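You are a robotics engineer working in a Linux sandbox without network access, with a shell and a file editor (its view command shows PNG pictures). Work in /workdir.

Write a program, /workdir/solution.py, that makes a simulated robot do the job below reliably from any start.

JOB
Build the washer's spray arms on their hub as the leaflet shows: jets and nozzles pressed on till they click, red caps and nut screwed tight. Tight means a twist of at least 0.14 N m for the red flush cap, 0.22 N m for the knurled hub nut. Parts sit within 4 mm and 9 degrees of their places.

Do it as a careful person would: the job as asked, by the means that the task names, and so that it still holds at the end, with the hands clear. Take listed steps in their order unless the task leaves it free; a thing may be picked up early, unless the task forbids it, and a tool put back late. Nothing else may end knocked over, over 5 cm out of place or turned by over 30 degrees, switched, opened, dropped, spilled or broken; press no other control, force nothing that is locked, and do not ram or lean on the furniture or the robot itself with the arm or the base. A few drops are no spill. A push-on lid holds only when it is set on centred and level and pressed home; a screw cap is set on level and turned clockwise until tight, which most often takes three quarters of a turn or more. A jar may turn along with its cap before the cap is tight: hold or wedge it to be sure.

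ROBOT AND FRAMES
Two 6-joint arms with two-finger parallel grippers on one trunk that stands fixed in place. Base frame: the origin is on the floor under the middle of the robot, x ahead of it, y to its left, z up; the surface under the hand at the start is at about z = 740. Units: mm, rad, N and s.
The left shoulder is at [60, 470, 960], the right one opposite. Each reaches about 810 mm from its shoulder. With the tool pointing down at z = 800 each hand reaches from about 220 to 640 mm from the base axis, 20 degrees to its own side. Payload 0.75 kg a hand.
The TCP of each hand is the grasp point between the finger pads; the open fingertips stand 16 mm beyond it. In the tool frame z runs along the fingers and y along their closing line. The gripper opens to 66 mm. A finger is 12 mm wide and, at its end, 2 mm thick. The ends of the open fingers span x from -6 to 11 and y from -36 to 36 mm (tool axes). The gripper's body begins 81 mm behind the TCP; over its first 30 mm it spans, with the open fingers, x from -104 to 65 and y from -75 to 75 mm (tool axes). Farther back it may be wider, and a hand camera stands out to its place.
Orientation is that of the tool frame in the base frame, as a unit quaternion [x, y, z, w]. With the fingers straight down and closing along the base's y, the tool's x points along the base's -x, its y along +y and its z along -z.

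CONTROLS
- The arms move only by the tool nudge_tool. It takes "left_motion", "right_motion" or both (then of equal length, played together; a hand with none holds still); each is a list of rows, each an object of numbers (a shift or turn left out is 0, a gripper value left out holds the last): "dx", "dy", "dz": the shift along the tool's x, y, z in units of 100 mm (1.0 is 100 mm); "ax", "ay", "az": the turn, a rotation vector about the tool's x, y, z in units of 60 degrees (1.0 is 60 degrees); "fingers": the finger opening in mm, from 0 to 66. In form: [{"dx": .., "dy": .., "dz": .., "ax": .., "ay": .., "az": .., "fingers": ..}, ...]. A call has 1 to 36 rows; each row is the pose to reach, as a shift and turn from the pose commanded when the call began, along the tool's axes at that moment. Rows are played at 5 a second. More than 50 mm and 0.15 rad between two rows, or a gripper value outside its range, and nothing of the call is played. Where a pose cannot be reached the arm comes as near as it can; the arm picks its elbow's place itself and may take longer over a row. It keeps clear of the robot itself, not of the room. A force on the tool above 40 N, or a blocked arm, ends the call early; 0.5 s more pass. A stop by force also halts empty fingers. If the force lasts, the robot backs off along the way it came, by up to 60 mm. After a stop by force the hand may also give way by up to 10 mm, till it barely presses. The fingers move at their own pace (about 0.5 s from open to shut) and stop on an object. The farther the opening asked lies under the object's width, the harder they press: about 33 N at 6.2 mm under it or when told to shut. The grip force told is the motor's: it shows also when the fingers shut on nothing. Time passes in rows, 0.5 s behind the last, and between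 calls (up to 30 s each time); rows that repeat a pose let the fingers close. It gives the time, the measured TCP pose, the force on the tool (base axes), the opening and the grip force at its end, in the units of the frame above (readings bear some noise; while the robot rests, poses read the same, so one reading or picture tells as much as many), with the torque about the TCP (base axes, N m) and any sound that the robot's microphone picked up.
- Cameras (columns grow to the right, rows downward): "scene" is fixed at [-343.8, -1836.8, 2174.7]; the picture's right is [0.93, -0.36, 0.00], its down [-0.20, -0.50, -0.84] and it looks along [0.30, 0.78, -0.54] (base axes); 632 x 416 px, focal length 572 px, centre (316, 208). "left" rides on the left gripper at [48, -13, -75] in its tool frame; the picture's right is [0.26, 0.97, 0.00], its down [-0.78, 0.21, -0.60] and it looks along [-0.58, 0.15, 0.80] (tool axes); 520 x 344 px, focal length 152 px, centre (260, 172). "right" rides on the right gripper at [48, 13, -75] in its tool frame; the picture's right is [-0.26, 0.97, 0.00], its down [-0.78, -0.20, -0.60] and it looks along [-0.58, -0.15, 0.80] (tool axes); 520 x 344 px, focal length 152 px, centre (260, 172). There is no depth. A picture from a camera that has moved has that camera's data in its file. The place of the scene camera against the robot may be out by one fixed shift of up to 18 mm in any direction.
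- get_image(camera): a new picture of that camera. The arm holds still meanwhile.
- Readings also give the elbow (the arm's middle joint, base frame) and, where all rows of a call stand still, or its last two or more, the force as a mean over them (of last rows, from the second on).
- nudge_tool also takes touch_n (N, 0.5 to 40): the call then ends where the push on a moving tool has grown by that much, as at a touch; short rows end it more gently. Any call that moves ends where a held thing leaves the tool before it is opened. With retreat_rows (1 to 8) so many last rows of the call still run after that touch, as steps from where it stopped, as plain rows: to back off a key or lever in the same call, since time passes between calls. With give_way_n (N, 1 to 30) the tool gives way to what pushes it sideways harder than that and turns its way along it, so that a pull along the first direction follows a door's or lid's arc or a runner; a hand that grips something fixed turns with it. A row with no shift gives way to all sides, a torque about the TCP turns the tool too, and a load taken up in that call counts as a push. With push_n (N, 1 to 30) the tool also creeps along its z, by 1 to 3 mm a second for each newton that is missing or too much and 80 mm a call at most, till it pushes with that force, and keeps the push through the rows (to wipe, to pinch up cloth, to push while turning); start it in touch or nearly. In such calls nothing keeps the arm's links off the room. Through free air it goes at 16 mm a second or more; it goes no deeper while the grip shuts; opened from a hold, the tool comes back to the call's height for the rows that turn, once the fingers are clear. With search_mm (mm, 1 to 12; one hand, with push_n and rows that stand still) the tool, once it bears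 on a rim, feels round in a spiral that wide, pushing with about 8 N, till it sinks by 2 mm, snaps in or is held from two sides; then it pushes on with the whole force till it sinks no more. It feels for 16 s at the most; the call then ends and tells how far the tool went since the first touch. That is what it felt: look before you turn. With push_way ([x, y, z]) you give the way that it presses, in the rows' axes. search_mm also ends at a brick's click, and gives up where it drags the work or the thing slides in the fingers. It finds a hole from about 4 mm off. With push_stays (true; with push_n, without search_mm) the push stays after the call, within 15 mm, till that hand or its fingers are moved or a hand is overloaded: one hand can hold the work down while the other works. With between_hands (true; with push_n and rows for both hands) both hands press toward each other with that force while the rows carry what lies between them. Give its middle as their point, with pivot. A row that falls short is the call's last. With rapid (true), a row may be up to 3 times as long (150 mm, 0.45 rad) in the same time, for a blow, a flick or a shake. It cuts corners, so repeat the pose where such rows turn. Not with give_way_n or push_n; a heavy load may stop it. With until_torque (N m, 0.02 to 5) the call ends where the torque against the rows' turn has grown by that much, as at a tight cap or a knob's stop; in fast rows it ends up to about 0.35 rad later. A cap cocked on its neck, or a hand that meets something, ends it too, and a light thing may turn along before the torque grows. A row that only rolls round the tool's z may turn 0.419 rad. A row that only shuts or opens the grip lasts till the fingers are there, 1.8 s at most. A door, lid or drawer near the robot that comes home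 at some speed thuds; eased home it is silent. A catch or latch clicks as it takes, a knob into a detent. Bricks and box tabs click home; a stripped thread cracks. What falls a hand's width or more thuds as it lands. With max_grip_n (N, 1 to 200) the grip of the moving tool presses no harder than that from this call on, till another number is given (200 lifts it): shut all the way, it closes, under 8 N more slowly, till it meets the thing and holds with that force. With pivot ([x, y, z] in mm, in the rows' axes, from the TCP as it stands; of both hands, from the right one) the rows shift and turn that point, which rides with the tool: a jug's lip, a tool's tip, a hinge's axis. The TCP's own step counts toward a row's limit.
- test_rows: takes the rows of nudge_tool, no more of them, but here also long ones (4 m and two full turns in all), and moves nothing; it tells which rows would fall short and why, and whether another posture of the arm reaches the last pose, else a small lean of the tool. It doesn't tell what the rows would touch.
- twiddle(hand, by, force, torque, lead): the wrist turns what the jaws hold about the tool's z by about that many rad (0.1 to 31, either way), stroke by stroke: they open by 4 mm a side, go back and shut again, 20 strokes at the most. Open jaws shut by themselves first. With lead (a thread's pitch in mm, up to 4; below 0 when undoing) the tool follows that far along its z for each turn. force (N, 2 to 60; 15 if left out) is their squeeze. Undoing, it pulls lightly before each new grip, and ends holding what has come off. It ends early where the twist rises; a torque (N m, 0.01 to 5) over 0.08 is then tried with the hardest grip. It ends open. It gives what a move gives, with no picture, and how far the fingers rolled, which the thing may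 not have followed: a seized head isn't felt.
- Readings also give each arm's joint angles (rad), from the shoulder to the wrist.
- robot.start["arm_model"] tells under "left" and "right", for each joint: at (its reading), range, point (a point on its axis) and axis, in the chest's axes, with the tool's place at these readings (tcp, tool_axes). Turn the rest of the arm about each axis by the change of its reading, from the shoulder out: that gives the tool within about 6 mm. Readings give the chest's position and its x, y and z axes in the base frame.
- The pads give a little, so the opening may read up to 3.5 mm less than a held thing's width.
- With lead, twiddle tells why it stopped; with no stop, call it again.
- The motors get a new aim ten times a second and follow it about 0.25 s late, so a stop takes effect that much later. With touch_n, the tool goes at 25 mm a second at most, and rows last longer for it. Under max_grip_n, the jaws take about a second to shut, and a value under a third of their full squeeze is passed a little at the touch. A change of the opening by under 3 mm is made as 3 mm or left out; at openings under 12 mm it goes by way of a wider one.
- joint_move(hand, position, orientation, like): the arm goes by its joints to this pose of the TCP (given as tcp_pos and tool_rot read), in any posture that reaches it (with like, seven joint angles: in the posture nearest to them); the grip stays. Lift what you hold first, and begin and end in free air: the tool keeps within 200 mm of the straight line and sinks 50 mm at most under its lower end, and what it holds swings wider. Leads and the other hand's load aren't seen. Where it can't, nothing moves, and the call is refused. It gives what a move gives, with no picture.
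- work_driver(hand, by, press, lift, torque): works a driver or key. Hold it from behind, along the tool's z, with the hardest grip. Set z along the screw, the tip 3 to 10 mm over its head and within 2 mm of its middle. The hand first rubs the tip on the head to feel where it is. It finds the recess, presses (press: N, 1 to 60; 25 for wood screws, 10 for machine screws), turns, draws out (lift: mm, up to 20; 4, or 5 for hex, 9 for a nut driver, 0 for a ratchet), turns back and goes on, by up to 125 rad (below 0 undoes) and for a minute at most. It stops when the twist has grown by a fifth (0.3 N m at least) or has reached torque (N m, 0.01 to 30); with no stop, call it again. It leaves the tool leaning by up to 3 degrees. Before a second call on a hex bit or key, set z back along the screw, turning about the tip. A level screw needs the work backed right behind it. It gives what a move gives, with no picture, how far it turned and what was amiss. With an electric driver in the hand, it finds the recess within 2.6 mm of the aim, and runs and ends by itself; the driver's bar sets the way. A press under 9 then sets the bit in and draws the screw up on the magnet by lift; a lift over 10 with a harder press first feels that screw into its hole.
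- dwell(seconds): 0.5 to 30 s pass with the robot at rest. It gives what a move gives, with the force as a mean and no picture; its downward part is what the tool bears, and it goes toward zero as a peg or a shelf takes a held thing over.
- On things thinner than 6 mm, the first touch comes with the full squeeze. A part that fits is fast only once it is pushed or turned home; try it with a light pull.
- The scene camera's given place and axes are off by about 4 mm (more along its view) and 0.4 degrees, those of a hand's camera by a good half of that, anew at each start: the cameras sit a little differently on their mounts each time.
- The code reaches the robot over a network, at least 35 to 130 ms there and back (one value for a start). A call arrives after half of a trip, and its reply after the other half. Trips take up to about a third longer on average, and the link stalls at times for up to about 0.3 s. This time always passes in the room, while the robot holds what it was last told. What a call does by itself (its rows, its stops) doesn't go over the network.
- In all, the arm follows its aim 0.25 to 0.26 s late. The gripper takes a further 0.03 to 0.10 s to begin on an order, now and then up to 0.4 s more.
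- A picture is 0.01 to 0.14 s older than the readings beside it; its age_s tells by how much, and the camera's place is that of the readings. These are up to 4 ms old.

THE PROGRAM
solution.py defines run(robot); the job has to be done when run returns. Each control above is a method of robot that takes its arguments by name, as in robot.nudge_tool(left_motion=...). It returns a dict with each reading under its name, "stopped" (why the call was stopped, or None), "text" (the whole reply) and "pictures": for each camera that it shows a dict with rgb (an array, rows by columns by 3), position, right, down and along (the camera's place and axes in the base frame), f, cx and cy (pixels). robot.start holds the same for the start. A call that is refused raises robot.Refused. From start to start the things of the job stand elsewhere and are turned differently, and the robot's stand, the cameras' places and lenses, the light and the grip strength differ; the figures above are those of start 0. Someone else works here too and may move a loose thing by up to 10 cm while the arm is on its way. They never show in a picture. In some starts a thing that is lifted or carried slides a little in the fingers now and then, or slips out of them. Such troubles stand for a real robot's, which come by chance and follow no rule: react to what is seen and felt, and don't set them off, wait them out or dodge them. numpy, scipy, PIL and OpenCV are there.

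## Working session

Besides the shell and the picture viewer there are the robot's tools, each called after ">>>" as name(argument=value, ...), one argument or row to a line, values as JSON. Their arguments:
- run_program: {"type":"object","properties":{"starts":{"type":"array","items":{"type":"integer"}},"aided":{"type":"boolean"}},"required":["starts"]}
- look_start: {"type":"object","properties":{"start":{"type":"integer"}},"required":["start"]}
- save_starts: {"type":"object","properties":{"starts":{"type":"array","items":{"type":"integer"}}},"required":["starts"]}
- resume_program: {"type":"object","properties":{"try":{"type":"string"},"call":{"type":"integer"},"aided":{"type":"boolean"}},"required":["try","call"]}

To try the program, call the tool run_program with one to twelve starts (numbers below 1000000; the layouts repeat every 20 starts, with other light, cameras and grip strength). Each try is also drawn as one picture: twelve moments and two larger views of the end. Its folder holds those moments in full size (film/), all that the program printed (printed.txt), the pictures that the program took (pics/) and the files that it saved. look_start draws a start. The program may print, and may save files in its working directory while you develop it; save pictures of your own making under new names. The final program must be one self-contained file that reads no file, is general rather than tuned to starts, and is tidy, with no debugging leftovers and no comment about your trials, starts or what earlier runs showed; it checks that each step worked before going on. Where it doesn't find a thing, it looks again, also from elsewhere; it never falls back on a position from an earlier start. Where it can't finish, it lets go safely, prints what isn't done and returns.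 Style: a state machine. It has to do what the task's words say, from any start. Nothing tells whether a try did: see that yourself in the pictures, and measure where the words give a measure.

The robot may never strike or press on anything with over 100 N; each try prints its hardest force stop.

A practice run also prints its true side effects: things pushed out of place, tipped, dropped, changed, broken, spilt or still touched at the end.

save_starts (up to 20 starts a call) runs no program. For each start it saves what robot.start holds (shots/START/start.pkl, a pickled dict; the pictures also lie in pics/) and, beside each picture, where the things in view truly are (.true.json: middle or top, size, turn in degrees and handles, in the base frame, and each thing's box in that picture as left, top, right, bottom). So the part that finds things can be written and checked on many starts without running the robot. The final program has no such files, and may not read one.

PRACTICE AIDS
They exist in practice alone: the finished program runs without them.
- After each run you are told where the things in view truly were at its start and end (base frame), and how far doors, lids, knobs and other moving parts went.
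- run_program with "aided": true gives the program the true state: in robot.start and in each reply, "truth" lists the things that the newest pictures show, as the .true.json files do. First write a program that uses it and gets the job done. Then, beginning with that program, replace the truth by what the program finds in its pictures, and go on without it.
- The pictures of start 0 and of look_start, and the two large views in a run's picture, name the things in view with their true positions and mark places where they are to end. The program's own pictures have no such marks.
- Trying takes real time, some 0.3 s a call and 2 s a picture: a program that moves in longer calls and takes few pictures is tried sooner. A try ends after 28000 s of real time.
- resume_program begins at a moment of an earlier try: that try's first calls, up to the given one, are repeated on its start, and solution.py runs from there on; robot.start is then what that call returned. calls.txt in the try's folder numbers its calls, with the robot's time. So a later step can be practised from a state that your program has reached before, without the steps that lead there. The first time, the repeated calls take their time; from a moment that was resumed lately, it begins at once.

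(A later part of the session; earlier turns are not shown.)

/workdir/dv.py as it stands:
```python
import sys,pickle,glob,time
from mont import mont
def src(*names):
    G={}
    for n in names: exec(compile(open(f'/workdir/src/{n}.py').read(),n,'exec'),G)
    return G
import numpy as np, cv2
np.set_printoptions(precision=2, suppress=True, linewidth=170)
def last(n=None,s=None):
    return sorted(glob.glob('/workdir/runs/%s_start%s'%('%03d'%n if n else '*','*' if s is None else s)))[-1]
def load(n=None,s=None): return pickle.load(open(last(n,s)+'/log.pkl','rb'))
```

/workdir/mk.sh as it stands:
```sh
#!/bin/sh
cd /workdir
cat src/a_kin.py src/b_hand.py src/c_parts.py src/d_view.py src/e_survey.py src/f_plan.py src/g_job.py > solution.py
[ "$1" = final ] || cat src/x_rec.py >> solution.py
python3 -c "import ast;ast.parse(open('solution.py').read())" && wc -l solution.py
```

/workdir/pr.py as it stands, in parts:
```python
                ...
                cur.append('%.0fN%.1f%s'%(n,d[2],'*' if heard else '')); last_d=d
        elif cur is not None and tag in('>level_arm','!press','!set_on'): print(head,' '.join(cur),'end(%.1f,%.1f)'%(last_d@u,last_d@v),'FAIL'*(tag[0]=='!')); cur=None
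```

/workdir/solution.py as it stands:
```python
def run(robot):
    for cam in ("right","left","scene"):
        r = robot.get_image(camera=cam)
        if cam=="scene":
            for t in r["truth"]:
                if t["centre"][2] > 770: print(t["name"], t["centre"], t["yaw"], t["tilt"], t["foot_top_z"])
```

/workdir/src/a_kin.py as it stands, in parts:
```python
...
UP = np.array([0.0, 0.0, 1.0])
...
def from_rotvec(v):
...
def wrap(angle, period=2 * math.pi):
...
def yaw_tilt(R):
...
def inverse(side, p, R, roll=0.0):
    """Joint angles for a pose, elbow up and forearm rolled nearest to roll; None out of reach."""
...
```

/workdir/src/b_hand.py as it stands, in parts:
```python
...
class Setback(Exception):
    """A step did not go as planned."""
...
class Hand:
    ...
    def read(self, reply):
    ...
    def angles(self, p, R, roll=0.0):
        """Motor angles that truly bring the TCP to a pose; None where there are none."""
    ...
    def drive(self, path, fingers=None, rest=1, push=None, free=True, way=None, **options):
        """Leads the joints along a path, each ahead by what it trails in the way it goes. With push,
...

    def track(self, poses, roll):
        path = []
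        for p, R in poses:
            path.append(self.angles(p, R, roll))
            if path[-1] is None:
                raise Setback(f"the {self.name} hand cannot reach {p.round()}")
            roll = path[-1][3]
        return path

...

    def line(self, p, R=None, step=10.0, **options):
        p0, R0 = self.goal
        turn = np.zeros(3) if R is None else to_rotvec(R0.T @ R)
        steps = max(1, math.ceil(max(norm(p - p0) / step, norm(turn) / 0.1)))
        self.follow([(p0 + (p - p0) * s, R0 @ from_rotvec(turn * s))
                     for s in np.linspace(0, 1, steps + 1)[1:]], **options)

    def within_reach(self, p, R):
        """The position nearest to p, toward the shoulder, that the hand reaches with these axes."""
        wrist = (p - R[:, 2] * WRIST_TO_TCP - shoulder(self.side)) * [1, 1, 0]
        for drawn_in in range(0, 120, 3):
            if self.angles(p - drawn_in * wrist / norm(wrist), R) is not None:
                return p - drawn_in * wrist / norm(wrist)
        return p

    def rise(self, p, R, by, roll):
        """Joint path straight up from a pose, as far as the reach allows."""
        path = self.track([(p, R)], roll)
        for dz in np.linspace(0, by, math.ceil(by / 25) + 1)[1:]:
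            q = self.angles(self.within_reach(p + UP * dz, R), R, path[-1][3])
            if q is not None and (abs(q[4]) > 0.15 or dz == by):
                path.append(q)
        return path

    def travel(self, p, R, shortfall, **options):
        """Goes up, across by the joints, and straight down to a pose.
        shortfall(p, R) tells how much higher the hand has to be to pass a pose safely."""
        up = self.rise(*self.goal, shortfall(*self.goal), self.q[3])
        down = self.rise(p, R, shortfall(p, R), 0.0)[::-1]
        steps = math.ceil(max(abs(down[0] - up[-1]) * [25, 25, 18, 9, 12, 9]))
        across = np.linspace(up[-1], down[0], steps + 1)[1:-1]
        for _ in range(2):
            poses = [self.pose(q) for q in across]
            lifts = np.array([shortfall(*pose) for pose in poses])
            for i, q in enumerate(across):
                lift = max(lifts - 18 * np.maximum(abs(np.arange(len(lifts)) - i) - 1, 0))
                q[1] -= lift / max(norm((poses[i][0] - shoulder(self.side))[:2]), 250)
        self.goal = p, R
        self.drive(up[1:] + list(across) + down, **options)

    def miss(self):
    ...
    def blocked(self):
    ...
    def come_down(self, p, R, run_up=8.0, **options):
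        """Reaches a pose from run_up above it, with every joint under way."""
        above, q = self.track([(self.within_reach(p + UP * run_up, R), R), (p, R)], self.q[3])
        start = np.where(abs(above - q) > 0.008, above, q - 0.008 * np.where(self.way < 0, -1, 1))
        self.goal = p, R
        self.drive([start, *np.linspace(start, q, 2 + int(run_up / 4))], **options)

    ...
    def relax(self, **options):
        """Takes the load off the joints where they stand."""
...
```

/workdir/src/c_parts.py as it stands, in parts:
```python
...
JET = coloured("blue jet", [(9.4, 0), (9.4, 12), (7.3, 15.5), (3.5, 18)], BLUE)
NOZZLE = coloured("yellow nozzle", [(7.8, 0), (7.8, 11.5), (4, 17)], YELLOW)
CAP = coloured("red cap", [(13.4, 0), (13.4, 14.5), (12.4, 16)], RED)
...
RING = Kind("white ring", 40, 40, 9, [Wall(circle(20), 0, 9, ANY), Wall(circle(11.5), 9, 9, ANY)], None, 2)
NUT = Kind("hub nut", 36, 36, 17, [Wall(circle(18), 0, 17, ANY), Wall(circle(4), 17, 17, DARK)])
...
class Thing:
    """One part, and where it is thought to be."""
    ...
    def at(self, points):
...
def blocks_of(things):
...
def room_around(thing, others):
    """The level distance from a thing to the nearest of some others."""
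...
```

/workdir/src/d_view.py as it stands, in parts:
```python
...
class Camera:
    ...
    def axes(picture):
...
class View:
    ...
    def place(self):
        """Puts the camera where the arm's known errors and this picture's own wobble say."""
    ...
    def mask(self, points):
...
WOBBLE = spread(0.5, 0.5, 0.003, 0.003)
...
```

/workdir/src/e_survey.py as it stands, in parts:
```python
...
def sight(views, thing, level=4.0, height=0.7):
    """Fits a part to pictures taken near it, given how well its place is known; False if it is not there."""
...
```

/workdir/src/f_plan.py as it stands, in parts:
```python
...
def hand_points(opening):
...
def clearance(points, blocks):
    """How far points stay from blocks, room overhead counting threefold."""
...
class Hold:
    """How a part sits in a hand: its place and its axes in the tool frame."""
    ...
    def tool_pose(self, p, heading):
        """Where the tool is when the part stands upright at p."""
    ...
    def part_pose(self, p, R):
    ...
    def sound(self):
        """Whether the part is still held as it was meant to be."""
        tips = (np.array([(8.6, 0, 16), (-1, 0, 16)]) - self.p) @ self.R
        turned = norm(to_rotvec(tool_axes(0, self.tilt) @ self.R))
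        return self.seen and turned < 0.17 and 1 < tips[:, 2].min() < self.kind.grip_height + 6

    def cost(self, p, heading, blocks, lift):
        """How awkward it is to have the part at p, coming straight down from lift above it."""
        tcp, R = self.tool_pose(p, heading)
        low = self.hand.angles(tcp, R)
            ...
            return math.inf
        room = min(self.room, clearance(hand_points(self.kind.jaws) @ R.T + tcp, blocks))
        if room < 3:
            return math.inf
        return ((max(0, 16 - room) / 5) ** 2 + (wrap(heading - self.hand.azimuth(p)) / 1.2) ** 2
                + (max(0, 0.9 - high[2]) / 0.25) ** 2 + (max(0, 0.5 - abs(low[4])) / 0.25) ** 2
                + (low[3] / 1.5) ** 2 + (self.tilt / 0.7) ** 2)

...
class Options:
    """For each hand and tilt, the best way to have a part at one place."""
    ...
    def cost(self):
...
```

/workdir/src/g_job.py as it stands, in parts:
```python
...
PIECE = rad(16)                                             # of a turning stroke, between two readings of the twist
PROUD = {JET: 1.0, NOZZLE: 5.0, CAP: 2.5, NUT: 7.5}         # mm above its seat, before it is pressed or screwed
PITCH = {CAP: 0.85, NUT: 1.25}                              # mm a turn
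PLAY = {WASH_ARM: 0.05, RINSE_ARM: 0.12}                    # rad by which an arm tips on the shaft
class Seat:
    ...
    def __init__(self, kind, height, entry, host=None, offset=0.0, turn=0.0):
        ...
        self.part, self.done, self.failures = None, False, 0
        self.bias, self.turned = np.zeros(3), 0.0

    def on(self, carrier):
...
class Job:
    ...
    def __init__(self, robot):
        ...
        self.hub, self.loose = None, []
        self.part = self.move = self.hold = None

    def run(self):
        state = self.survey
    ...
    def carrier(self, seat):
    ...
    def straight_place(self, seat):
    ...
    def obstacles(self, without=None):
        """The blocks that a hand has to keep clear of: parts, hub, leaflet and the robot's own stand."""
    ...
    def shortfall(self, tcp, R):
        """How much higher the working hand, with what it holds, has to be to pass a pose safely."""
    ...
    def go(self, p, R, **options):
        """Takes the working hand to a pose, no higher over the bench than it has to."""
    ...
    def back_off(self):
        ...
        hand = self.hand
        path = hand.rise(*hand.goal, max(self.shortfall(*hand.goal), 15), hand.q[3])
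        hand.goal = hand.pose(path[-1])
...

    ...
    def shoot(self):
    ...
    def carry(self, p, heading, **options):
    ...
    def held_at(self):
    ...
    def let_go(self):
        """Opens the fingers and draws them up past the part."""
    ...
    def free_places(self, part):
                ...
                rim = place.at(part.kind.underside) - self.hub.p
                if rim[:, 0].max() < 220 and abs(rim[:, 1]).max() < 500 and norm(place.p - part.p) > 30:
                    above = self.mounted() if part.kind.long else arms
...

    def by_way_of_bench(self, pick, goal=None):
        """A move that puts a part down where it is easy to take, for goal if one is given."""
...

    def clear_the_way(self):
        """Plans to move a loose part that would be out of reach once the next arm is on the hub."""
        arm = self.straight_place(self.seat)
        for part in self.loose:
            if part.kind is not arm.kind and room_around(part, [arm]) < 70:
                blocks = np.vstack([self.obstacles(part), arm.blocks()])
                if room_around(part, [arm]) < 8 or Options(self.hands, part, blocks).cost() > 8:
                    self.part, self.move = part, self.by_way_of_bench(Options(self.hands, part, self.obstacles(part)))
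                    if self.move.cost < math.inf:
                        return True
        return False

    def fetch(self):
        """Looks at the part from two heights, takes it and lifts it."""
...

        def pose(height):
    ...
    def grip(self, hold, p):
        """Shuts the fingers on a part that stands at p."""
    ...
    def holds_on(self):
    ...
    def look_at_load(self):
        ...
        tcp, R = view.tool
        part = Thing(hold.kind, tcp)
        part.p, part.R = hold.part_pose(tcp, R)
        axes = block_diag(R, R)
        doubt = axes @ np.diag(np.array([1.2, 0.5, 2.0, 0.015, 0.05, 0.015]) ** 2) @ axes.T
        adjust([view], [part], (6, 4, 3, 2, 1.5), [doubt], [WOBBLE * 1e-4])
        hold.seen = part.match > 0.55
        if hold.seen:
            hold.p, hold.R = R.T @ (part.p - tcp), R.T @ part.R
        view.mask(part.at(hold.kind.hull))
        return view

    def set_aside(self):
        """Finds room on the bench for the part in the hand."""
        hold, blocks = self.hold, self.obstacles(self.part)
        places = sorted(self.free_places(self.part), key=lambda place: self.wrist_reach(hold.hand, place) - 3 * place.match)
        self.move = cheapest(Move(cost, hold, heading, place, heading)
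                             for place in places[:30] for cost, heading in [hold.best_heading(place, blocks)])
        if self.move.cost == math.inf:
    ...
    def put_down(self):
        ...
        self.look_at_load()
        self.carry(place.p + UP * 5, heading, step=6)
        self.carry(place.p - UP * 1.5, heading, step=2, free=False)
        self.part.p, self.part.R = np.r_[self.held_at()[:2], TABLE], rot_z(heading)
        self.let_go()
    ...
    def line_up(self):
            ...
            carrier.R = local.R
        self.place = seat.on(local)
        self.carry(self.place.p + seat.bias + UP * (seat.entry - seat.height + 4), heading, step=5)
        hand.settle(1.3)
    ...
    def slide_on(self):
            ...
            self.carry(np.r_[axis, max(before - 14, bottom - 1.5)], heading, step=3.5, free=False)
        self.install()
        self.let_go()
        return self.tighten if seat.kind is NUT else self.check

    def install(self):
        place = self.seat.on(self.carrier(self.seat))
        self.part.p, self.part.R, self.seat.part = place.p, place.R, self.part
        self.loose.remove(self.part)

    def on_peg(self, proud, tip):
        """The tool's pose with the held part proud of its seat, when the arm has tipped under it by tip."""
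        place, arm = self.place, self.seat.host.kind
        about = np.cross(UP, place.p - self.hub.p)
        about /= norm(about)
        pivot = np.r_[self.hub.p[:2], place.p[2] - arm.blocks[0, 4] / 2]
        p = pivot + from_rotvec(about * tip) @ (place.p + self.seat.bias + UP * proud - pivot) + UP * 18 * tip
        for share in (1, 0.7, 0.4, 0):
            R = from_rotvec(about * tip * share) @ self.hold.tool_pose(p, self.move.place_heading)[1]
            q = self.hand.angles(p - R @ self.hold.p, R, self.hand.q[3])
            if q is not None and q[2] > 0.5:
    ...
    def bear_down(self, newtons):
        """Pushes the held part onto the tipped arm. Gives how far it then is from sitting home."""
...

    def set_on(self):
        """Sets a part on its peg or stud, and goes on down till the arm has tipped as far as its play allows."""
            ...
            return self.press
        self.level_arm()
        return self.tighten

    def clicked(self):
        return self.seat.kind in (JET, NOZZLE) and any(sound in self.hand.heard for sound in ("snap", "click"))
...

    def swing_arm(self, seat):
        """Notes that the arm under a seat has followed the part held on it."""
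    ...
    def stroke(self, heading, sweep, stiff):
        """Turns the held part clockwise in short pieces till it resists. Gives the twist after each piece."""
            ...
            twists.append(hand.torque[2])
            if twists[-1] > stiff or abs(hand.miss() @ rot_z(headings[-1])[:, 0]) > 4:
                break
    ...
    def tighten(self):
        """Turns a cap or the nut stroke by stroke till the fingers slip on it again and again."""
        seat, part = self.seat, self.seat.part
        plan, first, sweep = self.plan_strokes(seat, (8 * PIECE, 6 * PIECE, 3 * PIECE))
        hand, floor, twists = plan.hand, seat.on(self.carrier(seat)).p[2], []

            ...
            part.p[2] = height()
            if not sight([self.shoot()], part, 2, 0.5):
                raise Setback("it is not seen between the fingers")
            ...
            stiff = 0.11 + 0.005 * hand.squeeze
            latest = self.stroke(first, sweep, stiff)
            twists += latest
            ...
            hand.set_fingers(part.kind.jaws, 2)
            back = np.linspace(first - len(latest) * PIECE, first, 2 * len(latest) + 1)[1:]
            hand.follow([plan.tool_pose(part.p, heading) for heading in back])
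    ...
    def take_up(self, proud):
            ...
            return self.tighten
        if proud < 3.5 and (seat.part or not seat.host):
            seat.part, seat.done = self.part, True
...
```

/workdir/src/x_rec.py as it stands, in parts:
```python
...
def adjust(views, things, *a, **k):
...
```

View /workdir/v/pv.png

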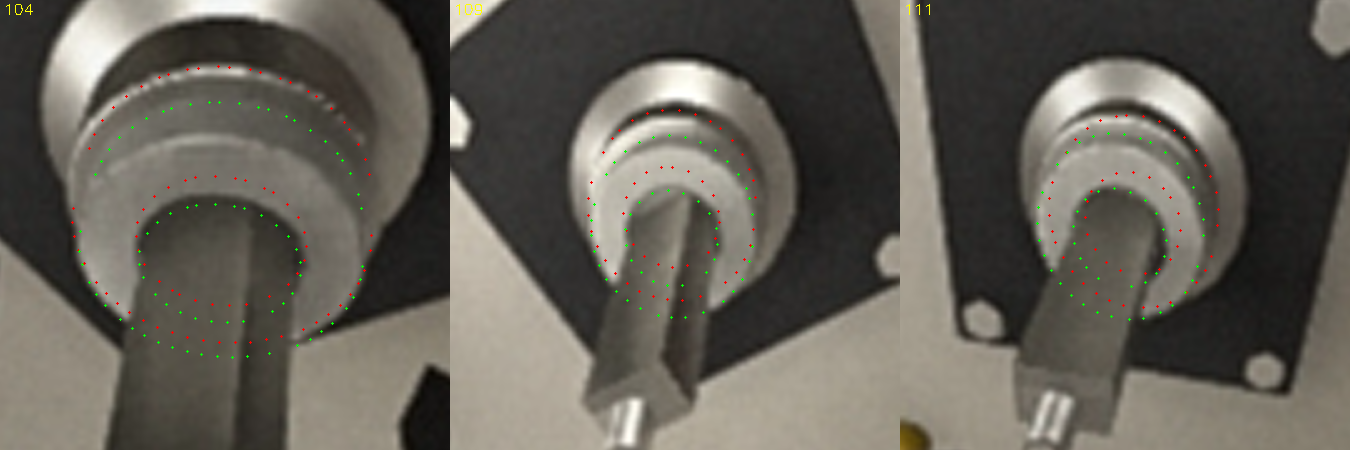

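```bash
cd /workdir && cat sj.py tplan.py | head -70; python3 st.py 29 2 | cut -c1-110 | awk '/seat 7/{f=1} f' | sed -n '8,24p'; python3 tr.py 29 2 711 716 -d -a | cut -c1-150
```

```text
# joint-space history of commands and readings from a log
from dv import *
from scipy.spatial.transform import Rotation as Rot
G=src('a_kin','b_hand')
def hist(n,s):
    L,N=load(n,s)
    class R0: pass
    r=R0(); r.start=L[0][2]; H={k:G['Hand'](r,k) for k in('left','right')}; out=[]
    state={}; cur='survey'
    for i,tag,k in N:
        if tag[0]=='>' and tag[1:] in 'survey fetch put_down line_up slide_on press start_thread tighten search finish'.split(): state[i+1]=tag[1:]
    for i,(name,kw,rep) in enumerate(L):
        cur=state.get(i,cur)
        if name=='joint_move':
            h=H[kw['hand']]; h.command=G['inverse'](h.side,np.array(kw['position']),Rot.from_quat(kw['orientation']).as_matrix(),h.q[3]); h.read(rep)
        if name=='nudge_tool' and isinstance(rep,dict):
            for k,h in H.items():
                if k+'_motion' in kw:
                    p,R=G['forward'](h.side,h.command); cs=[h.command]
                    for x in kw[k+'_motion']:
                        cs.append(G['inverse'](h.side,p+R@np.array([x['dx'],x['dy'],x['dz']])*100,R@Rot.from_rotvec(np.array([x['ax'],x['ay'],x['az']])*np.pi/3).as_matrix(),cs[-1][3]))
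                    q0=h.q; h.read(rep); h.command=cs[-1]
                    out.append(dict(i=i,hand=k,side=h.side,cs=np.array(cs),q0=q0,q=h.q,state=cur,g=G['gravity_torque'](h.side,h.q),F=h.force,T=h.torque,t=rep['time_s']))
    return out
if __name__=='__main__':
    D=hist(int(sys.argv[1]),int(sys.argv[2]))
    for d in D:
        if int(sys.argv[3])<=d['i']<=int(sys.argv[4]):
            print(d['i'],d['hand'][0],len(d['cs'])-1,'dc',np.round((d['cs'][-1]-d['cs'][0])*1e3,0).astype(int),'dq',np.round((d['q']-d['q0'])*1e3,1),'e',np.round((d['cs'][-1]-d['q']+G['SAG']*d['g'])*1e3,1))
from dv import *
from fake import Fake
G=src('a_kin','b_hand','c_parts','d_view','e_survey','f_plan','g_job')
globals().update({k:G[k] for k in G if not k.startswith('__')})
K={k.name:k for k in (JET,NOZZLE,CAP,SPACER,RING,NUT,WASH_ARM,RINSE_ARM)}
for s in map(int,sys.argv[1:]):
    hub,parts=pickle.load(open(f'v/lay{s}.pkl','rb'))
    J=Job(Fake(G,s)); J.hub=Thing(HUB,[*hub,TABLE]); J.loose=[Thing(K[n],[*p,TABLE],y) for n,p,y in parts]
    out=[];t0=time.time();tm=0
    for i in range(60):
        t1=time.time()
        try: st=J.choose()
        except Setback as e: out.append('FAIL %s %s'%(J.seat.kind.name,e)); break
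        tm=max(tm,time.time()-t1)
        if st==J.finish: break
        m=J.move; tag='%s:%s%d(%.0f)'%(J.part.kind.name.split()[0 if J.part.kind.long else 1][:3],m.hold.hand.name[0].upper(),round(np.degrees(m.hold.tilt)),m.cost)
        if m.place.p[2]<TABLE+5:
            J.part.p=m.place.p.copy(); J.part.R=m.place.R; tag='>'+tag
        else:
            J.install(); J.seat.done=True
            if J.seat.kind in(CAP,NUT):
                h,f,sw=J.plan_strokes(J.seat,(8*PIECE,6*PIECE,3*PIECE)); tag+='[%s%d,%d]'%(h.hand.name[0].upper(),round(np.degrees(h.tilt)),round(np.degrees(sw)))
        out.append(tag)
    print(s,hub.round(),'t %.0f max %.1f'%(time.time()-t0,tm),' '.join(out))
   7 r t0 g33 at [ 479.  -203.5  803.9] hp 3.8 10/-0  9/-0  9/-1  7/-1 11/-1  4/-2  8/-2  9/-3
   8 r t0 g34 at [ 478.7 -203.7  803.5] hp 3.4  8/+0 12/-0  5/-0  5/-1 13/-1 11/-1  9/-2  6/-3
   9 r t0 g33 at [ 477.8 -203.8  803.2] hp 3.8 14/+0 20/+0 34/-1
  10 r t0 g32 at [ 478.5 -203.6  803.1] hp 3.3 26/-0 42/-1
  11 r t0 g33 at [ 474.  -204.   803.1] hp 2.6 23/-0 48/-3
start 2 call 721 seat 7 red cap part [ 477.49 -202.68  801.32]
   1 r t0 g33 at [ 477.9 -203.9  803.1] hp 4.2 27/+0 40/-1
   2 r t0 g33 at [ 474.4 -203.9  803. ] hp 4.0 24/+1 39/+0
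   3 r t0 g34 at [ 470.4 -203.9  803.4] hp 3.1 27/+1 42/+1
   4 r t0 g33 at [ 469.5 -203.5  803. ] hp 3.1 20/-1 48/-3
   5 r t0 g33 at [ 468.  -203.9  803.2] hp 3.2 33/-0
   6 r t0 g33 at [ 466.3 -204.2  803.1] hp 4.1 28/+0
   711 drive r at [471.3 -206.1 802.7] miss [0.2 -0.1 0.0] [0.0 -0.0 0.1] F [1 -1 0] T [-0.08 0.04 0.04] op 26.6  
   713 drive r at [471.3 -198.7 809.4] miss [0.3 1.0 1.4] [0.1 -0.1 0.2] F [5 3 -2] T [0.03 -0.09 -0.02] op 42.6  
   714 adj red cap [475.0 -201.7 803.0] moved [-0.0 -0.2 0.0] [-0.0 -0.0 0.0] m 0.28
714 1187s !tighten Setback('it is not seen between the fingers')
714 1187s >recover  r seat 7
   715 drive r at [469.9 -197.1 825.5] miss [-1.2 -0.9 0.1] [-0.2 0.3 0.2] F [-2 -1 -1] T [-0.01 -0.05 0.01] op 42.6  
```

```bash
cd /workdir && cat > jb.py <<'E'
# rebuild a Job from a log snapshot
from dv import *
G=src('a_kin','b_hand','c_parts','d_view','e_survey','f_plan','g_job'); globals().update({k:v for k,v in G.items() if not k.startswith('__')})
KK={k.name:k for k in G.values() if isinstance(k,Kind)}
def thing(t):
    x=Thing(KK[t[0]],t[1]); x.R=t[2].copy(); return x
class Rob:
    def __init__(s,L): s.start=L[0][2]
def job_at(L,N,i,tag='>choose'):
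    k=[k for j,t,k in N if j<=i and t==tag][-1]; J=Job(Rob(L)); J.hub=thing(k['hub']); J.loose=[thing(t) for t in k['loose']]
    for s,t in zip(J.seats,k['mounted']): s.part=thing(t); s.done=True
    for h in J.hands: h.errors=k['cal'][h.name][0]
    J.hand=[h for h in J.hands if h.name==k['hand']][0]; J.seat=J.seats[k['seat']]; return J
E
python3 - <<'E'
import sys; sys.path.insert(0,'/workdir')
from jb import *
L,N=load(29,2); J=job_at(L,N,818); seat=J.seats[9]
print([(t.kind.name,t.p[:2].round(),round(np.degrees(t.yaw))) for t in J.loose])
part=[t for t in J.loose if t.kind is RINSE_ARM][0]
show=lambda o:print({(h.name[0],round(np.degrees(t))):(round(c,1),round(np.degrees(hd))) for (h,t),(c,hd) in o.ways.items() if c<1e9})
show(Options(J.hands,part,J.obstacles(part))); 
for lift in (46,35,30): show(Options(J.hands,seat.on(J.hub),J.obstacles(),lift))
print(J.hub.p,[ (round(np.degrees(t)),round(Hold(J.hands[0],RINSE_ARM,t).room,1)) for t in TILTS])
E
```

```text
[('rinse arm', array([ 443., -258.]), 166), ('yellow nozzle', array([288.,  70.]), -91), ('yellow nozzle', array([ 385., -153.]), 0), ('yellow nozzle', array([ 355., -100.]), 0), ('yellow nozzle', array([284.,  -8.]), 64), ('yellow nozzle', array([ 593., -486.]), 0), ('yellow nozzle', array([ 311., -389.]), 0), ('white ring', array([463., 401.]), 0), ('hub nut', array([ 366., -363.]), 0)]
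{}
{('l', 44): (np.float64(2.9), 0), ('r', 12): (np.float64(0.7), 0), ('r', 24): (np.float64(0.9), 0), ('r', 35): (np.float64(1.4), 0), ('r', 44): (np.float64(2.1), 0)}
{('l', 44): (np.float64(2.8), 0), ('r', 12): (np.float64(0.6), 0), ('r', 24): (np.float64(0.9), 0), ('r', 35): (np.float64(1.4), 0), ('r', 44): (np.float64(2.1), 0)}
{('l', 44): (np.float64(2.8), 0), ('r', 12): (np.float64(0.6), 0), ('r', 24): (np.float64(0.9), 0), ('r', 35): (np.float64(1.4), 0), ('r', 44): (np.float64(2.1), 0)}
[469.81 -48.75 740.  ] [(0, np.float64(99.0)), (12, np.float64(99.0)), (24, np.float64(99.0)), (35, np.float64(66.0)), (44, np.float64(23.7)), (50, np.float64(0.4)), (55, np.float64(0.0))]
```

```bash
cd /workdir && cat > sl.py <<'E'
# slip events in logs: sl.py run...
from dv import *
import os
for r in sys.argv[1:]:
  for d in sorted(glob.glob('runs/%03d_start*'%int(r))):
    if not os.path.exists(d+'/log.pkl'): continue
    L,N=pickle.load(open(d+'/log.pkl','rb')); held=None; op0=None; carries=0; ev=[]
    for i,tag,k in N:
        if 'hold' in k:
            now=k['hold'] is not None and k['part'] and k['part'][0]
            if now and not held: op0=None
            held=now
            if tag=='>fetch': carries+=1
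            if tag[0]=='>' and tag[1:] in 'fetch line_up put_down slide_on set_on press tighten recover'.split(): st=tag[1:]
            if tag=='>search' and st=='fetch': ev.append('%d moved? %s'%(i,k['part'][0]))
        if tag=='drive' and held and st!='tighten':
            if op0 is None: op0=k['opening']
            if abs(k['opening']-op0)>0.7: ev.append('%d %s %s op %.1f->%.1f'%(i,st,held,op0,k['opening'])); op0=k['opening']
        if tag=='<look_at_load':
            z=((np.array([8.6,0,16])-k['hold'][0])@k['hold'][1])[2]
            if z>9.5: ev.append('%d tip %.0f %s'%(i,z,held))
    print(d[5:],'carries',carries,'; '.join(ev)[:400])
E
python3 sl.py 25 26 27 28 29 2>&1 | cut -c1-330
```

```text
027_start0 carries 7 102 slide_on white ring op 38.6->55.6; 126 slide_on wash arm op 51.4->66.0; 154 press blue jet op 18.0->35.0; 184 press blue jet op 17.5->34.4; 210 press blue jet op 17.4->34.4; 240 press blue jet op 17.5->34.4; 262 line_up red cap op 26.7->42.7; 348 recover red cap op 0.0->42.3
027_start1 carries 8 99 slide_on white ring op 38.5->56.3; 116 put_down yellow nozzle op 15.0->31.1; 141 slide_on wash arm op 51.4->65.5; 168 press blue jet op 17.5->34.6; 196 press blue jet op 17.5->34.6; 223 press blue jet op 17.8->35.0; 254 press blue jet op 17.8->34.6; 275 line_up red cap op 26.2->42.3; 365 recover red cap o
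027_start3 carries 8 102 slide_on white ring op 38.8->55.8; 130 slide_on wash arm op 51.4->66.0; 156 press blue jet op 17.4->34.4; 187 press blue jet op 17.8->34.8; 213 press blue jet op 17.8->34.8; 229 put_down blue jet op 17.6->34.8; 259 press blue jet op 17.4->34.4; 281 line_up red cap op 26.2->42.2; 366 recover red cap op 0.
027_start5 carries 4 102 slide_on white ring op 38.7->55.8; 133 slide_on wash arm op 51.4->65.9; 161 press blue jet op 17.8->34.7; 194 recover blue jet op 17.3->35.2
028_start0 carries 8 102 slide_on white ring op 38.6->55.6; 130 slide_on wash arm op 51.4->66.0; 157 press blue jet op 18.0->35.0; 186 press blue jet op 17.5->34.4; 214 press blue jet op 17.4->34.4; 243 press blue jet op 17.4->34.4; 266 line_up red cap op 26.7->42.5; 439 recover red cap op 26.6->42.5
028_start1 carries 5 101 slide_on white ring op 38.5->56.3; 118 put_down yellow nozzle op 15.0->31.1; 142 slide_on wash arm op 51.4->65.5; 171 press blue jet op 17.8->35.0; 202 recover blue jet op 17.5->35.0
028_start3 carries 18 100 slide_on white ring op 38.8->55.8; 130 slide_on wash arm op 51.4->66.0; 160 press blue jet op 17.6->34.4; 177 put_down blue jet op 17.8->34.8; 204 press blue jet op 17.4->34.4; 232 press blue jet op 17.6->34.8; 251 put_down blue jet op 17.6->34.8; 281 press blue jet op 17.4->34.2; 305 line_up red cap op
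028_start5 carries 12 101 slide_on white ring op 38.7->55.8; 133 slide_on wash arm op 51.4->65.9; 162 press blue jet op 17.8->34.7; 195 press blue jet op 17.8->34.7; 225 press blue jet op 17.9->34.9; 242 put_down blue jet op 17.8->34.7; 270 press blue jet op 17.8->34.7; 294 line_up red cap op 26.4->43.4; 475 line_up red cap op 2
029_start0 carries 16 100 slide_on white ring op 38.6->55.6; 124 slide_on wash arm op 51.4->66.0; 150 press blue jet op 18.0->35.0; 178 press blue jet op 17.5->34.4; 203 press blue jet op 17.5->34.4; 232 press blue jet op 17.5->34.4; 257 set_on red cap op 26.7->42.7; 436 put_down red cap op 26.7->0.0; 455 line_up red cap op 26.6
029_start1 carries 10 102 slide_on white ring op 38.5->56.3; 120 put_down yellow nozzle op 15.0->31.1; 157 slide_on wash arm op 51.4->65.5; 184 press blue jet op 17.8->35.0; 211 press blue jet op 17.5->34.6; 237 press blue jet op 17.8->35.0; 263 press blue jet op 17.8->35.0; 286 set_on red cap op 26.2->42.3; 469 put_down red cap
029_start10 carries 0 
029_start15 carries 16 103 slide_on white ring op 38.3->56.3; 169 slide_on white ring op 38.3->56.0; 187 put_down blue jet op 17.7->34.8; 204 put_down yellow nozzle op 14.8->31.9; 221 put_down yellow nozzle op 14.8->31.9; 240 put_down red cap op 26.4->43.2; 259 put_down wash arm op 51.3->66.1; 292 slide_on wash arm op 51.3->66.1
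029_start2 carries 14 103 slide_on white ring op 38.9->55.7; 121 put_down blue jet op 17.4->34.4; 139 put_down yellow nozzle op 14.6->31.6; 155 put_down red cap op 26.3->43.1; 184 slide_on wash arm op 51.5->66.1; 213 press blue jet op 17.6->34.7; 258 press blue jet op 17.4->34.4; 299 press blue jet op 17.6->34.7; 317 put_down bl
029_start5 carries 4 97 slide_on white ring op 38.1->56.2; 110 line_up wash arm op 52.5->51.4; 119 put_down wash arm op 51.4->65.9
029_start6 carries 14 98 slide_on white ring op 38.6->55.8; 119 put_down green spacer op 32.0->49.9; 137 put_down hub nut op 34.7->51.9; 156 put_down wash arm op 51.5->65.9; 181 slide_on wash arm op 51.5->65.9; 207 press blue jet op 17.9->34.7; 241 press blue jet op 17.6->34.3; 271 press blue jet op 17.9->34.7; 288 put_down blue
029_start9 carries 7 101 slide_on white ring op 38.6->55.4; 119 put_down yellow nozzle op 14.8->31.9; 139 put_down yellow nozzle op 15.1->31.9; 161 put_down wash arm op 51.6->66.1; 188 put_down wash arm op 51.6->66.1; 217 put_down wash arm op 51.6->66.1; 239 put_down wash arm op 51.6->66.1
```

```bash
cd /workdir && sed -i "s/            held=now$/            held=now and tag!='>let_go' and now/" sl.py && python3 sl.py 27 28 29 2>&1 | cut -c1-200 | awk 'NF>3'; python3 tr.py 29 5 105 111 -d | cut -c1-130 >/dev/null; python3 - <<'E'
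import sys; sys.path.insert(0,'/workdir')
from dv import *
L,N=load(29,5)
for i in (107,108,109,110): r=L[i][2]; print(i,r['time_s'],r['left_opening'],r['left_finger_force'],r.get('heard'),r['stopped'])
E
cat runs/029_start5/printed.txt | head -3; ls runs/029_start5
```

```text
029_start0 carries 16 436 put_down red cap op 26.7->0.0; 455 line_up red cap op 26.6->0.0
029_start1 carries 10 502 recover red cap op 26.9->0.0
029_start5 carries 4 110 line_up wash arm op 52.5->51.4
107 222.9 51.4 32.8 None None
108 223.7 51.4 33.0 None None
109 224.8 52.5 0.1 None None
110 231.4 51.4 32.4 None None
wash arm: the left hand cannot reach [322. 226. 811.]
wash arm: the left hand cannot reach [322. 226. 806.]
wash arm: the left hand cannot reach [323. 228. 810.]
calls.txt
film
film.png
log.pkl
pics
printed.txt
solution.py
```

```bash
cd /workdir && python3 - <<'E'
import sys; sys.path.insert(0,'/workdir')
from jb import *
L,N=load(29,5); J=job_at(L,N,119); h=J.hands[0]; H=Hold(h,WASH_ARM,rad(35)); print(L[120][2]['left_joint angles'])
roll=L[120][2]['left_joint angles'][4]
for z in (88,78,68,58,47,30,15,0):
    p,R=H.tool_pose(np.array([324.2,223.7,740+z]),rad(-46)); q=inverse(1,p,R,roll); roll=q[3]; print(z,q,inverse(1,p,R,0))
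E
```

```text
[0.71, 0.024, 0.0, 2.478, 0.723, 0.033, -0.696]
88 [ 0.72  0.03  2.49  1.17  0.05 -1.23] [ 0.72  0.03  2.49  1.17  0.05 -1.23]
78 [ 0.72  0.06  2.5   2.07  0.05 -2.13] [ 0.72  0.06  2.5  -1.07 -0.05  1.01]
68 [ 0.72  0.1   2.5   2.56  0.08 -2.62] [ 0.72  0.1   2.5  -0.59 -0.08  0.52]
58 [ 0.72  0.14  2.51  2.76  0.12 -2.82] [ 0.72  0.14  2.51 -0.39 -0.12  0.32]
47 [ 0.72  0.18  2.51  2.86  0.16 -2.93] [ 0.72  0.18  2.51 -0.28 -0.16  0.21]
30 [ 0.72  0.25  2.51  2.95  0.23 -3.01] [ 0.72  0.25  2.51 -0.2  -0.23  0.13]
15 [ 0.72  0.31  2.51  2.99  0.29 -3.06] [ 0.72  0.31  2.51 -0.16 -0.29  0.09]
0 [ 0.72  0.37  2.5   3.01  0.35 -3.08] [ 0.72  0.37  2.5  -0.13 -0.35  0.06]
```

```bash
cd /workdir && cp src/g_job.py old/g_job_029.py && cat > ed.py <<'E'
import sys
def sub(path, old, new, count=1):
    s=open(path).read()
    assert s.count(old)>=1, (path, 'missing', old[:60])
    assert count!=1 or s.count(old)==1, (path, 'ambiguous', old[:60])
    open(path,'w').write(s.replace(old,new))
def between(path, a, b, new):
    s=open(path).read(); i=s.index(a); j=s.index(b,i+1)
    open(path,'w').write(s[:i]+new+s[j:])
B,C,D,E,F,G=['/workdir/src/%s.py'%n for n in 'b_hand c_parts d_view e_survey f_plan g_job'.split()]
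E
python3 - <<'E'
from ed import *
between(B,'    def track(self','    def line(self','''    def angles_after(self, last, p, R):
        """The angles for a pose that follow on the angles last. A straight wrist is a chance to unwind."""
        return self.angles(p, R, last[3] if abs(last[4]) > 0.1 else 0.0)

    def track(self, poses, last):
        path = []
        for p, R in poses:
            last = self.angles_after(last, p, R)
            if last is None:
                raise Setback(f"the {self.name} hand cannot reach {p.round()}")
            path.append(last)
        return path

    def follow(self, poses, **options):
        path = self.track(poses, self.q)
        self.goal = poses[-1]
        self.drive([q for q in path[:-1] if abs(q[4]) > 0.1] + path[-1:], **options)

''')
sub(B,'range(0, 120, 3)','range(0, 240, 3)')
between(B,'    def rise(self','        steps = math.ceil(max(abs(down','''    def rise(self, q, by):
        """Joint path straight up from the angles q, as far as the reach allows."""
        (p, R), path = self.pose(q), [q]
        for dz in np.linspace(0, by, math.ceil(by / 25) + 1)[1:]:
            q = self.angles_after(path[-1], self.within_reach(p + UP * dz, R), R)
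            if q is not None and (abs(q[4]) > 0.15 or dz == by):
                path.append(q)
        return path

    def travel(self, p, R, shortfall, **options):
        """Goes up, across by the joints, and straight down to a pose.
        shortfall(p, R) tells how much higher the hand has to be to pass a pose safely."""
        up = self.rise(self.q, shortfall(*self.pose()))
        down = self.rise(*self.track([(p, R)], np.zeros(6)), shortfall(p, R))[::-1]
''')
sub(B,"R), (p, R)], self.q[3])","R), (p, R)], self.q)")
sub(F,'''        room = min(self.room, clearance(hand_points(self.kind.jaws) @ R.T + tcp, blocks))
        if room < 3:
            return math.inf
        return (''','''        room = min(self.room, clearance(hand_points(self.kind.jaws) @ R.T + tcp, blocks))
        if room < 3:
            return math.inf
        looking = self.hand.angles(tcp + UP * (lift + 50), R, high[3])
        wrist_flips = looking is not None and (looking[4] * np.sign(low[4]) < 0.15 or abs(looking[3]) > 1.5)
        return (5 * wrist_flips + ''')
sub(G,'''PITCH = {''','''RIM = {JET: 5.5, NOZZLE: 11.5, CAP: 5.5}                    # mm above its seat, from where on it may stand on the rim
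PITCH = {''')
sub(G,"        self.bias, self.turned = np.zeros(3), 0.0\n","        self.turned = 0.0\n")
sub(G,"path = hand.rise(*hand.goal, max(self.shortfall(*hand.goal), 15), hand.q[3])","path = hand.rise(hand.q, max(self.shortfall(*hand.pose()), 15))")
sub(G,"if rim[:, 0].max() < 220 and abs","if rim[:, 0].min() > 205 - self.hub.p[0] and rim[:, 0].max() < 220 and abs")
between(G,'    def clear_the_way','    def fetch','''    def clear_the_way(self):
        """Plans to move a loose part that would be hard to reach once the next arm is on the hub and fitted out."""
        arm = [self.straight_place(seat) for seat in self.seats if self.seat in (seat, seat.host)]
        for part in self.loose:
            if part.kind is not self.seat.kind and room_around(part, arm) < 90:
                blocks = np.vstack([self.obstacles(part), blocks_of(arm) + [0, 0, 0, 0, 0, 0, 3, 0]])
                if room_around(part, arm) < 8 or Options(self.hands, part, blocks).cost() > 8:
                    self.part, self.move = part, self.by_way_of_bench(Options(self.hands, part, self.obstacles(part)))
                    if self.move.cost < math.inf:
                        return True
        return False

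''')
between(G,'        part = Thing(hold.kind, tcp)\n','        view.mask(part','''        axes = block_diag(R, R)
        doubt = axes @ np.diag(np.array([1.2, 0.5, 2.0, 0.015, 0.05, 0.015]) ** 2) @ axes.T
        fits = []
        for slid in (0, 4, 8, 12, 16):
            part = Thing(hold.kind, tcp)
            part.p, part.R = hold.part_pose(tcp - UP * slid, R)
            adjust([view], [part], (6, 4, 3, 2, 1.5), [doubt], [WOBBLE * 1e-4])
            fits.append((part.match - 0.1 * (slid > 0), part))
            if part.match > 0.8:
                break
        part = max(fits, key=lambda fit: fit[0])[1]
        hold.seen = part.match > (0.4 if hold.kind.long else 0.55)
        if hold.seen:
            hold.p, hold.R = R.T @ (part.p - tcp), R.T @ part.R
''')
sub(F,"< self.kind.grip_height + 6","< self.kind.grip_height + 4.5")
sub(G,'''        self.carry(place.p + UP * 5, heading, step=6)
        self.carry(place.p - UP * 1.5, heading, step=2, free=False)
''','''        for height in (5, -1.5) if self.hold.seen else (17, 11, 5, -1.5):
            if not self.hand.blocked():
                self.carry(place.p + UP * height, heading, step=4, free=False)
''')
sub(G,"self.carry(self.place.p + seat.bias + UP","self.carry(self.place.p + UP")
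sub(G,'''        self.place = seat.on(local)
''','''        self.local, self.place = local, seat.on(local)
''')
sub(G,"        self.part = self.move = self.hold = None\n","        self.part = self.move = self.hold = None\n        self.local = self.place = None\n")
sub(G,'''        self.install()
        self.let_go()
        return self.tighten if seat.kind is NUT else self.check
''','''        seat.done = seat.kind is RING and self.held_at()[2] < bottom + 4 and self.holds_on()
        self.install()
        self.let_go()
        return self.tighten if seat.kind is NUT else self.choose if seat.done else self.check
''')
between(G,'    def on_peg','        for share in','''    def on_peg(self, proud, tip):
        """The tool's pose with the held part proud of its seat, when the arm has tipped under it by tip.
        Tipping wedges the arm straight on the shaft."""
        seat, arm = self.seat, self.seat.host.kind
        askew = wrap(self.local.yaw - seat.host.on(self.hub).yaw)
        swung = Thing(arm, self.local.p, self.local.yaw - askew * tip / PLAY[arm])
        about = swung.R[:, 1] * np.sign(seat.offset)
        pivot = swung.at([0, 0, seat.height / 2])
        p = pivot + from_rotvec(about * tip) @ (seat.on(swung).p + UP * proud - pivot) + UP * 18 * tip
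''')
between(G,'    def set_on','    def clicked','''    def land(self):
        """Lowers the held part onto its peg or stud, and on till the arm has tipped as far as its play allows."""
        seat = self.seat
        proud, play = PROUD[seat.kind], PLAY[seat.host.kind]
        self.hand.follow([self.on_peg(height, 0) for height in np.arange(proud, seat.entry - seat.height + 2, 3)[::-1]]
                         + [self.on_peg(proud, tip) for tip in np.linspace(0, play, 5)[1:]] + [self.on_peg(proud - 1.5, play)],
                         rest=2, free=False)
        self.bear_down(4)
        return self.bear_down(4)[2]

    def comes_off(self):
        """Tries the held part with a light pull."""
        self.hand.relax(rest=0)
        self.hand.line(self.hand.goal[0] + UP * (self.place.p[2] + 25 - self.held_at()[2]), step=5, rest=2, free=False)
        return self.hand.miss()[2] > -6

    def set_on(self):
        """Sets a part on its peg or stud and makes sure that it does not stand on the rim."""
        kind = self.seat.kind
        if self.land() > RIM[kind]:
            if self.comes_off():
                raise Setback("it stood on the rim")
            self.land()
        if kind is not CAP:
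            return self.press
        self.install()
        self.level_arm(self.move.place_heading, PROUD[CAP])
        return self.tighten

''')
between(G,'''        self.level_arm()
        return self.check''','    def swing_arm','''        self.install()
        self.level_arm(self.move.place_heading)
        return self.check

    def level_arm(self, heading, proud=0.0):
        """Leads an arm back, by the part held on it, to lie level and straight, and lets go."""
        seat = self.seat
        straight, across = self.straight_place(seat).p, seat.host.on(self.hub).R[:, 1]
        p = np.r_[self.held_at()[:2], straight[2] + proud]
        self.carry(p, heading, step=3, free=False)
        self.carry(p + across * (across @ (straight - p)), heading, step=3, free=False)
        self.swing_arm(seat)
        self.let_go()

''')
sub(G,"if twists[-1] > stiff or abs(hand.miss()","if twists[-1] > stiff and len(twists) > 1 or abs(hand.miss()")
sub(G,"hand, floor, twists = plan.hand, seat.on(self.carrier(seat)).p[2], []","hand, floor, resisted = plan.hand, seat.on(self.carrier(seat)).p[2], False")
sub(G,"sight([self.shoot()], part, 2, 0.5)","sight([self.shoot()], part, 3.5 if seat.host else 2, 0.5)")
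between(G,'            latest = self.stroke','            self.hold = None\n            hand.relax(rest=0)','''            twists = self.stroke(first, sweep, stiff)
            turned = len(twists) * PIECE
            seat.turned += turned
            part.p = self.held_at()
            if seat.host:
                self.swing_arm(seat)
            if resisted and twists[-1] > stiff and len(twists) <= 3:
                hand.relax(rest=0)
                if seat.host:
                    self.level_arm(yaw_tilt(hand.goal[1])[0])
                else:
                    self.let_go()
                return self.check
            resisted = twists[-1] > stiff
''')
sub(G,"first - len(latest) * PIECE, first, 2 * len(latest) + 1","first - turned, first, 2 * len(twists) + 1")
sub(G,'"""Turns a cap or the nut stroke by stroke till the fingers slip on it again and again."""','"""Turns a cap or the nut stroke by stroke till it resists, and does so again under a fresh grip."""')
sub(G,"        if proud < 3.5 and (seat.part or not seat.host):","        if seat.kind is RING or proud < 3.5 and (seat.part or not seat.host):")
E
grep -n "def level_arm" -A12 src/g_job.py | head -3; sed -i "s/'>level_arm','!press','!set_on'/'>level_arm','!press','!set_on'/" pr.py; ./mk.sh && timeout 550 python3 tplan.py 0 2 5 9 2>&1 | cut -c1-420
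```

```text
465:    def level_arm(self, heading, proud=0.0):
466-        """Leads an arm back, by the part held on it, to lie level and straight, and lets go."""
467-        seat = self.seat
1738 solution.py
0 [471. 100.] t 8 max 1.2 rin:L24(5) was:L0(1) jet:L0(1) jet:L12(1) jet:L0(1) jet:L24(1) cap:L0(0)[L0,128] cap:L35(2)[R12,128] spa:R44(3) >rin:R12(10) rin:L0(1) noz:L24(2) noz:L24(2) noz:L12(1) noz:R35(3) noz:R24(2) noz:R24(2) rin:L0(2) nut:L24(2)[L0,128]
2 [471. -51.] t 13 max 1.1 rin:L35(6) >rin:R0(4) >jet:R0(4) >noz:L44(8) >cap:L12(4) was:L35(3) jet:L24(2) jet:R0(1) jet:L12(1) >jet:L0(5) jet:R0(1) cap:L0(0)[L0,128] >cap:L0(4) cap:R0(0)[R0,128] spa:R35(2) >noz:R0(4) rin:R12(2) noz:R35(2) noz:R24(2) noz:R24(2) noz:R0(1) noz:R12(1) noz:L12(1) rin:L44(5) nut:R12(1)[R24,128]
5 [470. -50.] t 9 max 0.9 rin:R24(5) >rin:R0(4) was:L35(3) jet:L24(1) jet:R12(1) jet:L12(1) >jet:L0(5) jet:R0(1) cap:L0(0)[L0,128] cap:R12(0)[R0,128] spa:R24(3) >noz:R50(9) rin:R44(3) noz:R35(2) noz:R24(2) noz:R24(2) noz:R0(1) noz:R12(1) noz:R0(1) rin:L44(5) nut:R12(1)[R24,128]
9 [470.  -0.] t 8 max 0.8 rin:L24(5) >noz:R0(4) >noz:L0(4) was:L24(2) jet:L12(1) jet:R24(2) jet:L0(1) jet:R35(3) cap:L0(0)[L0,128] cap:L50(5)[R0,128] spa:R24(2) rin:R24(2) noz:R44(3) noz:R35(2) noz:R24(2) noz:L12(1) noz:R12(1) noz:R0(1) rin:L24(4) nut:R35(2)[L35,96]
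```

```bash
cd /workdir && python3 - <<'E'
from ed import *
between(G,'    def level_arm','    def swing_arm','''    def level_arm(self, p, heading):
        """Leads an arm back, by the part held on it near p, to lie level and straight, and lets go."""
        seat = self.seat
        across = seat.host.on(self.hub).R[:, 1]
        self.carry(p + across * (across @ (self.straight_place(seat).p - p)), heading, step=3, free=False)
        self.swing_arm(seat)
        self.let_go()

''')
sub(G,"self.level_arm(self.move.place_heading, PROUD[CAP])","self.level_arm(self.place.p + UP * PROUD[CAP], self.move.place_heading)")
sub(G,"self.level_arm(self.move.place_heading)","self.level_arm(self.place.p, self.move.place_heading)")
sub(G,"self.level_arm(yaw_tilt(hand.goal[1])[0])","self.level_arm(np.r_[part.p[:2], floor], yaw_tilt(hand.goal[1])[0])")
E
./mk.sh
```

```text
1736 solution.py
```

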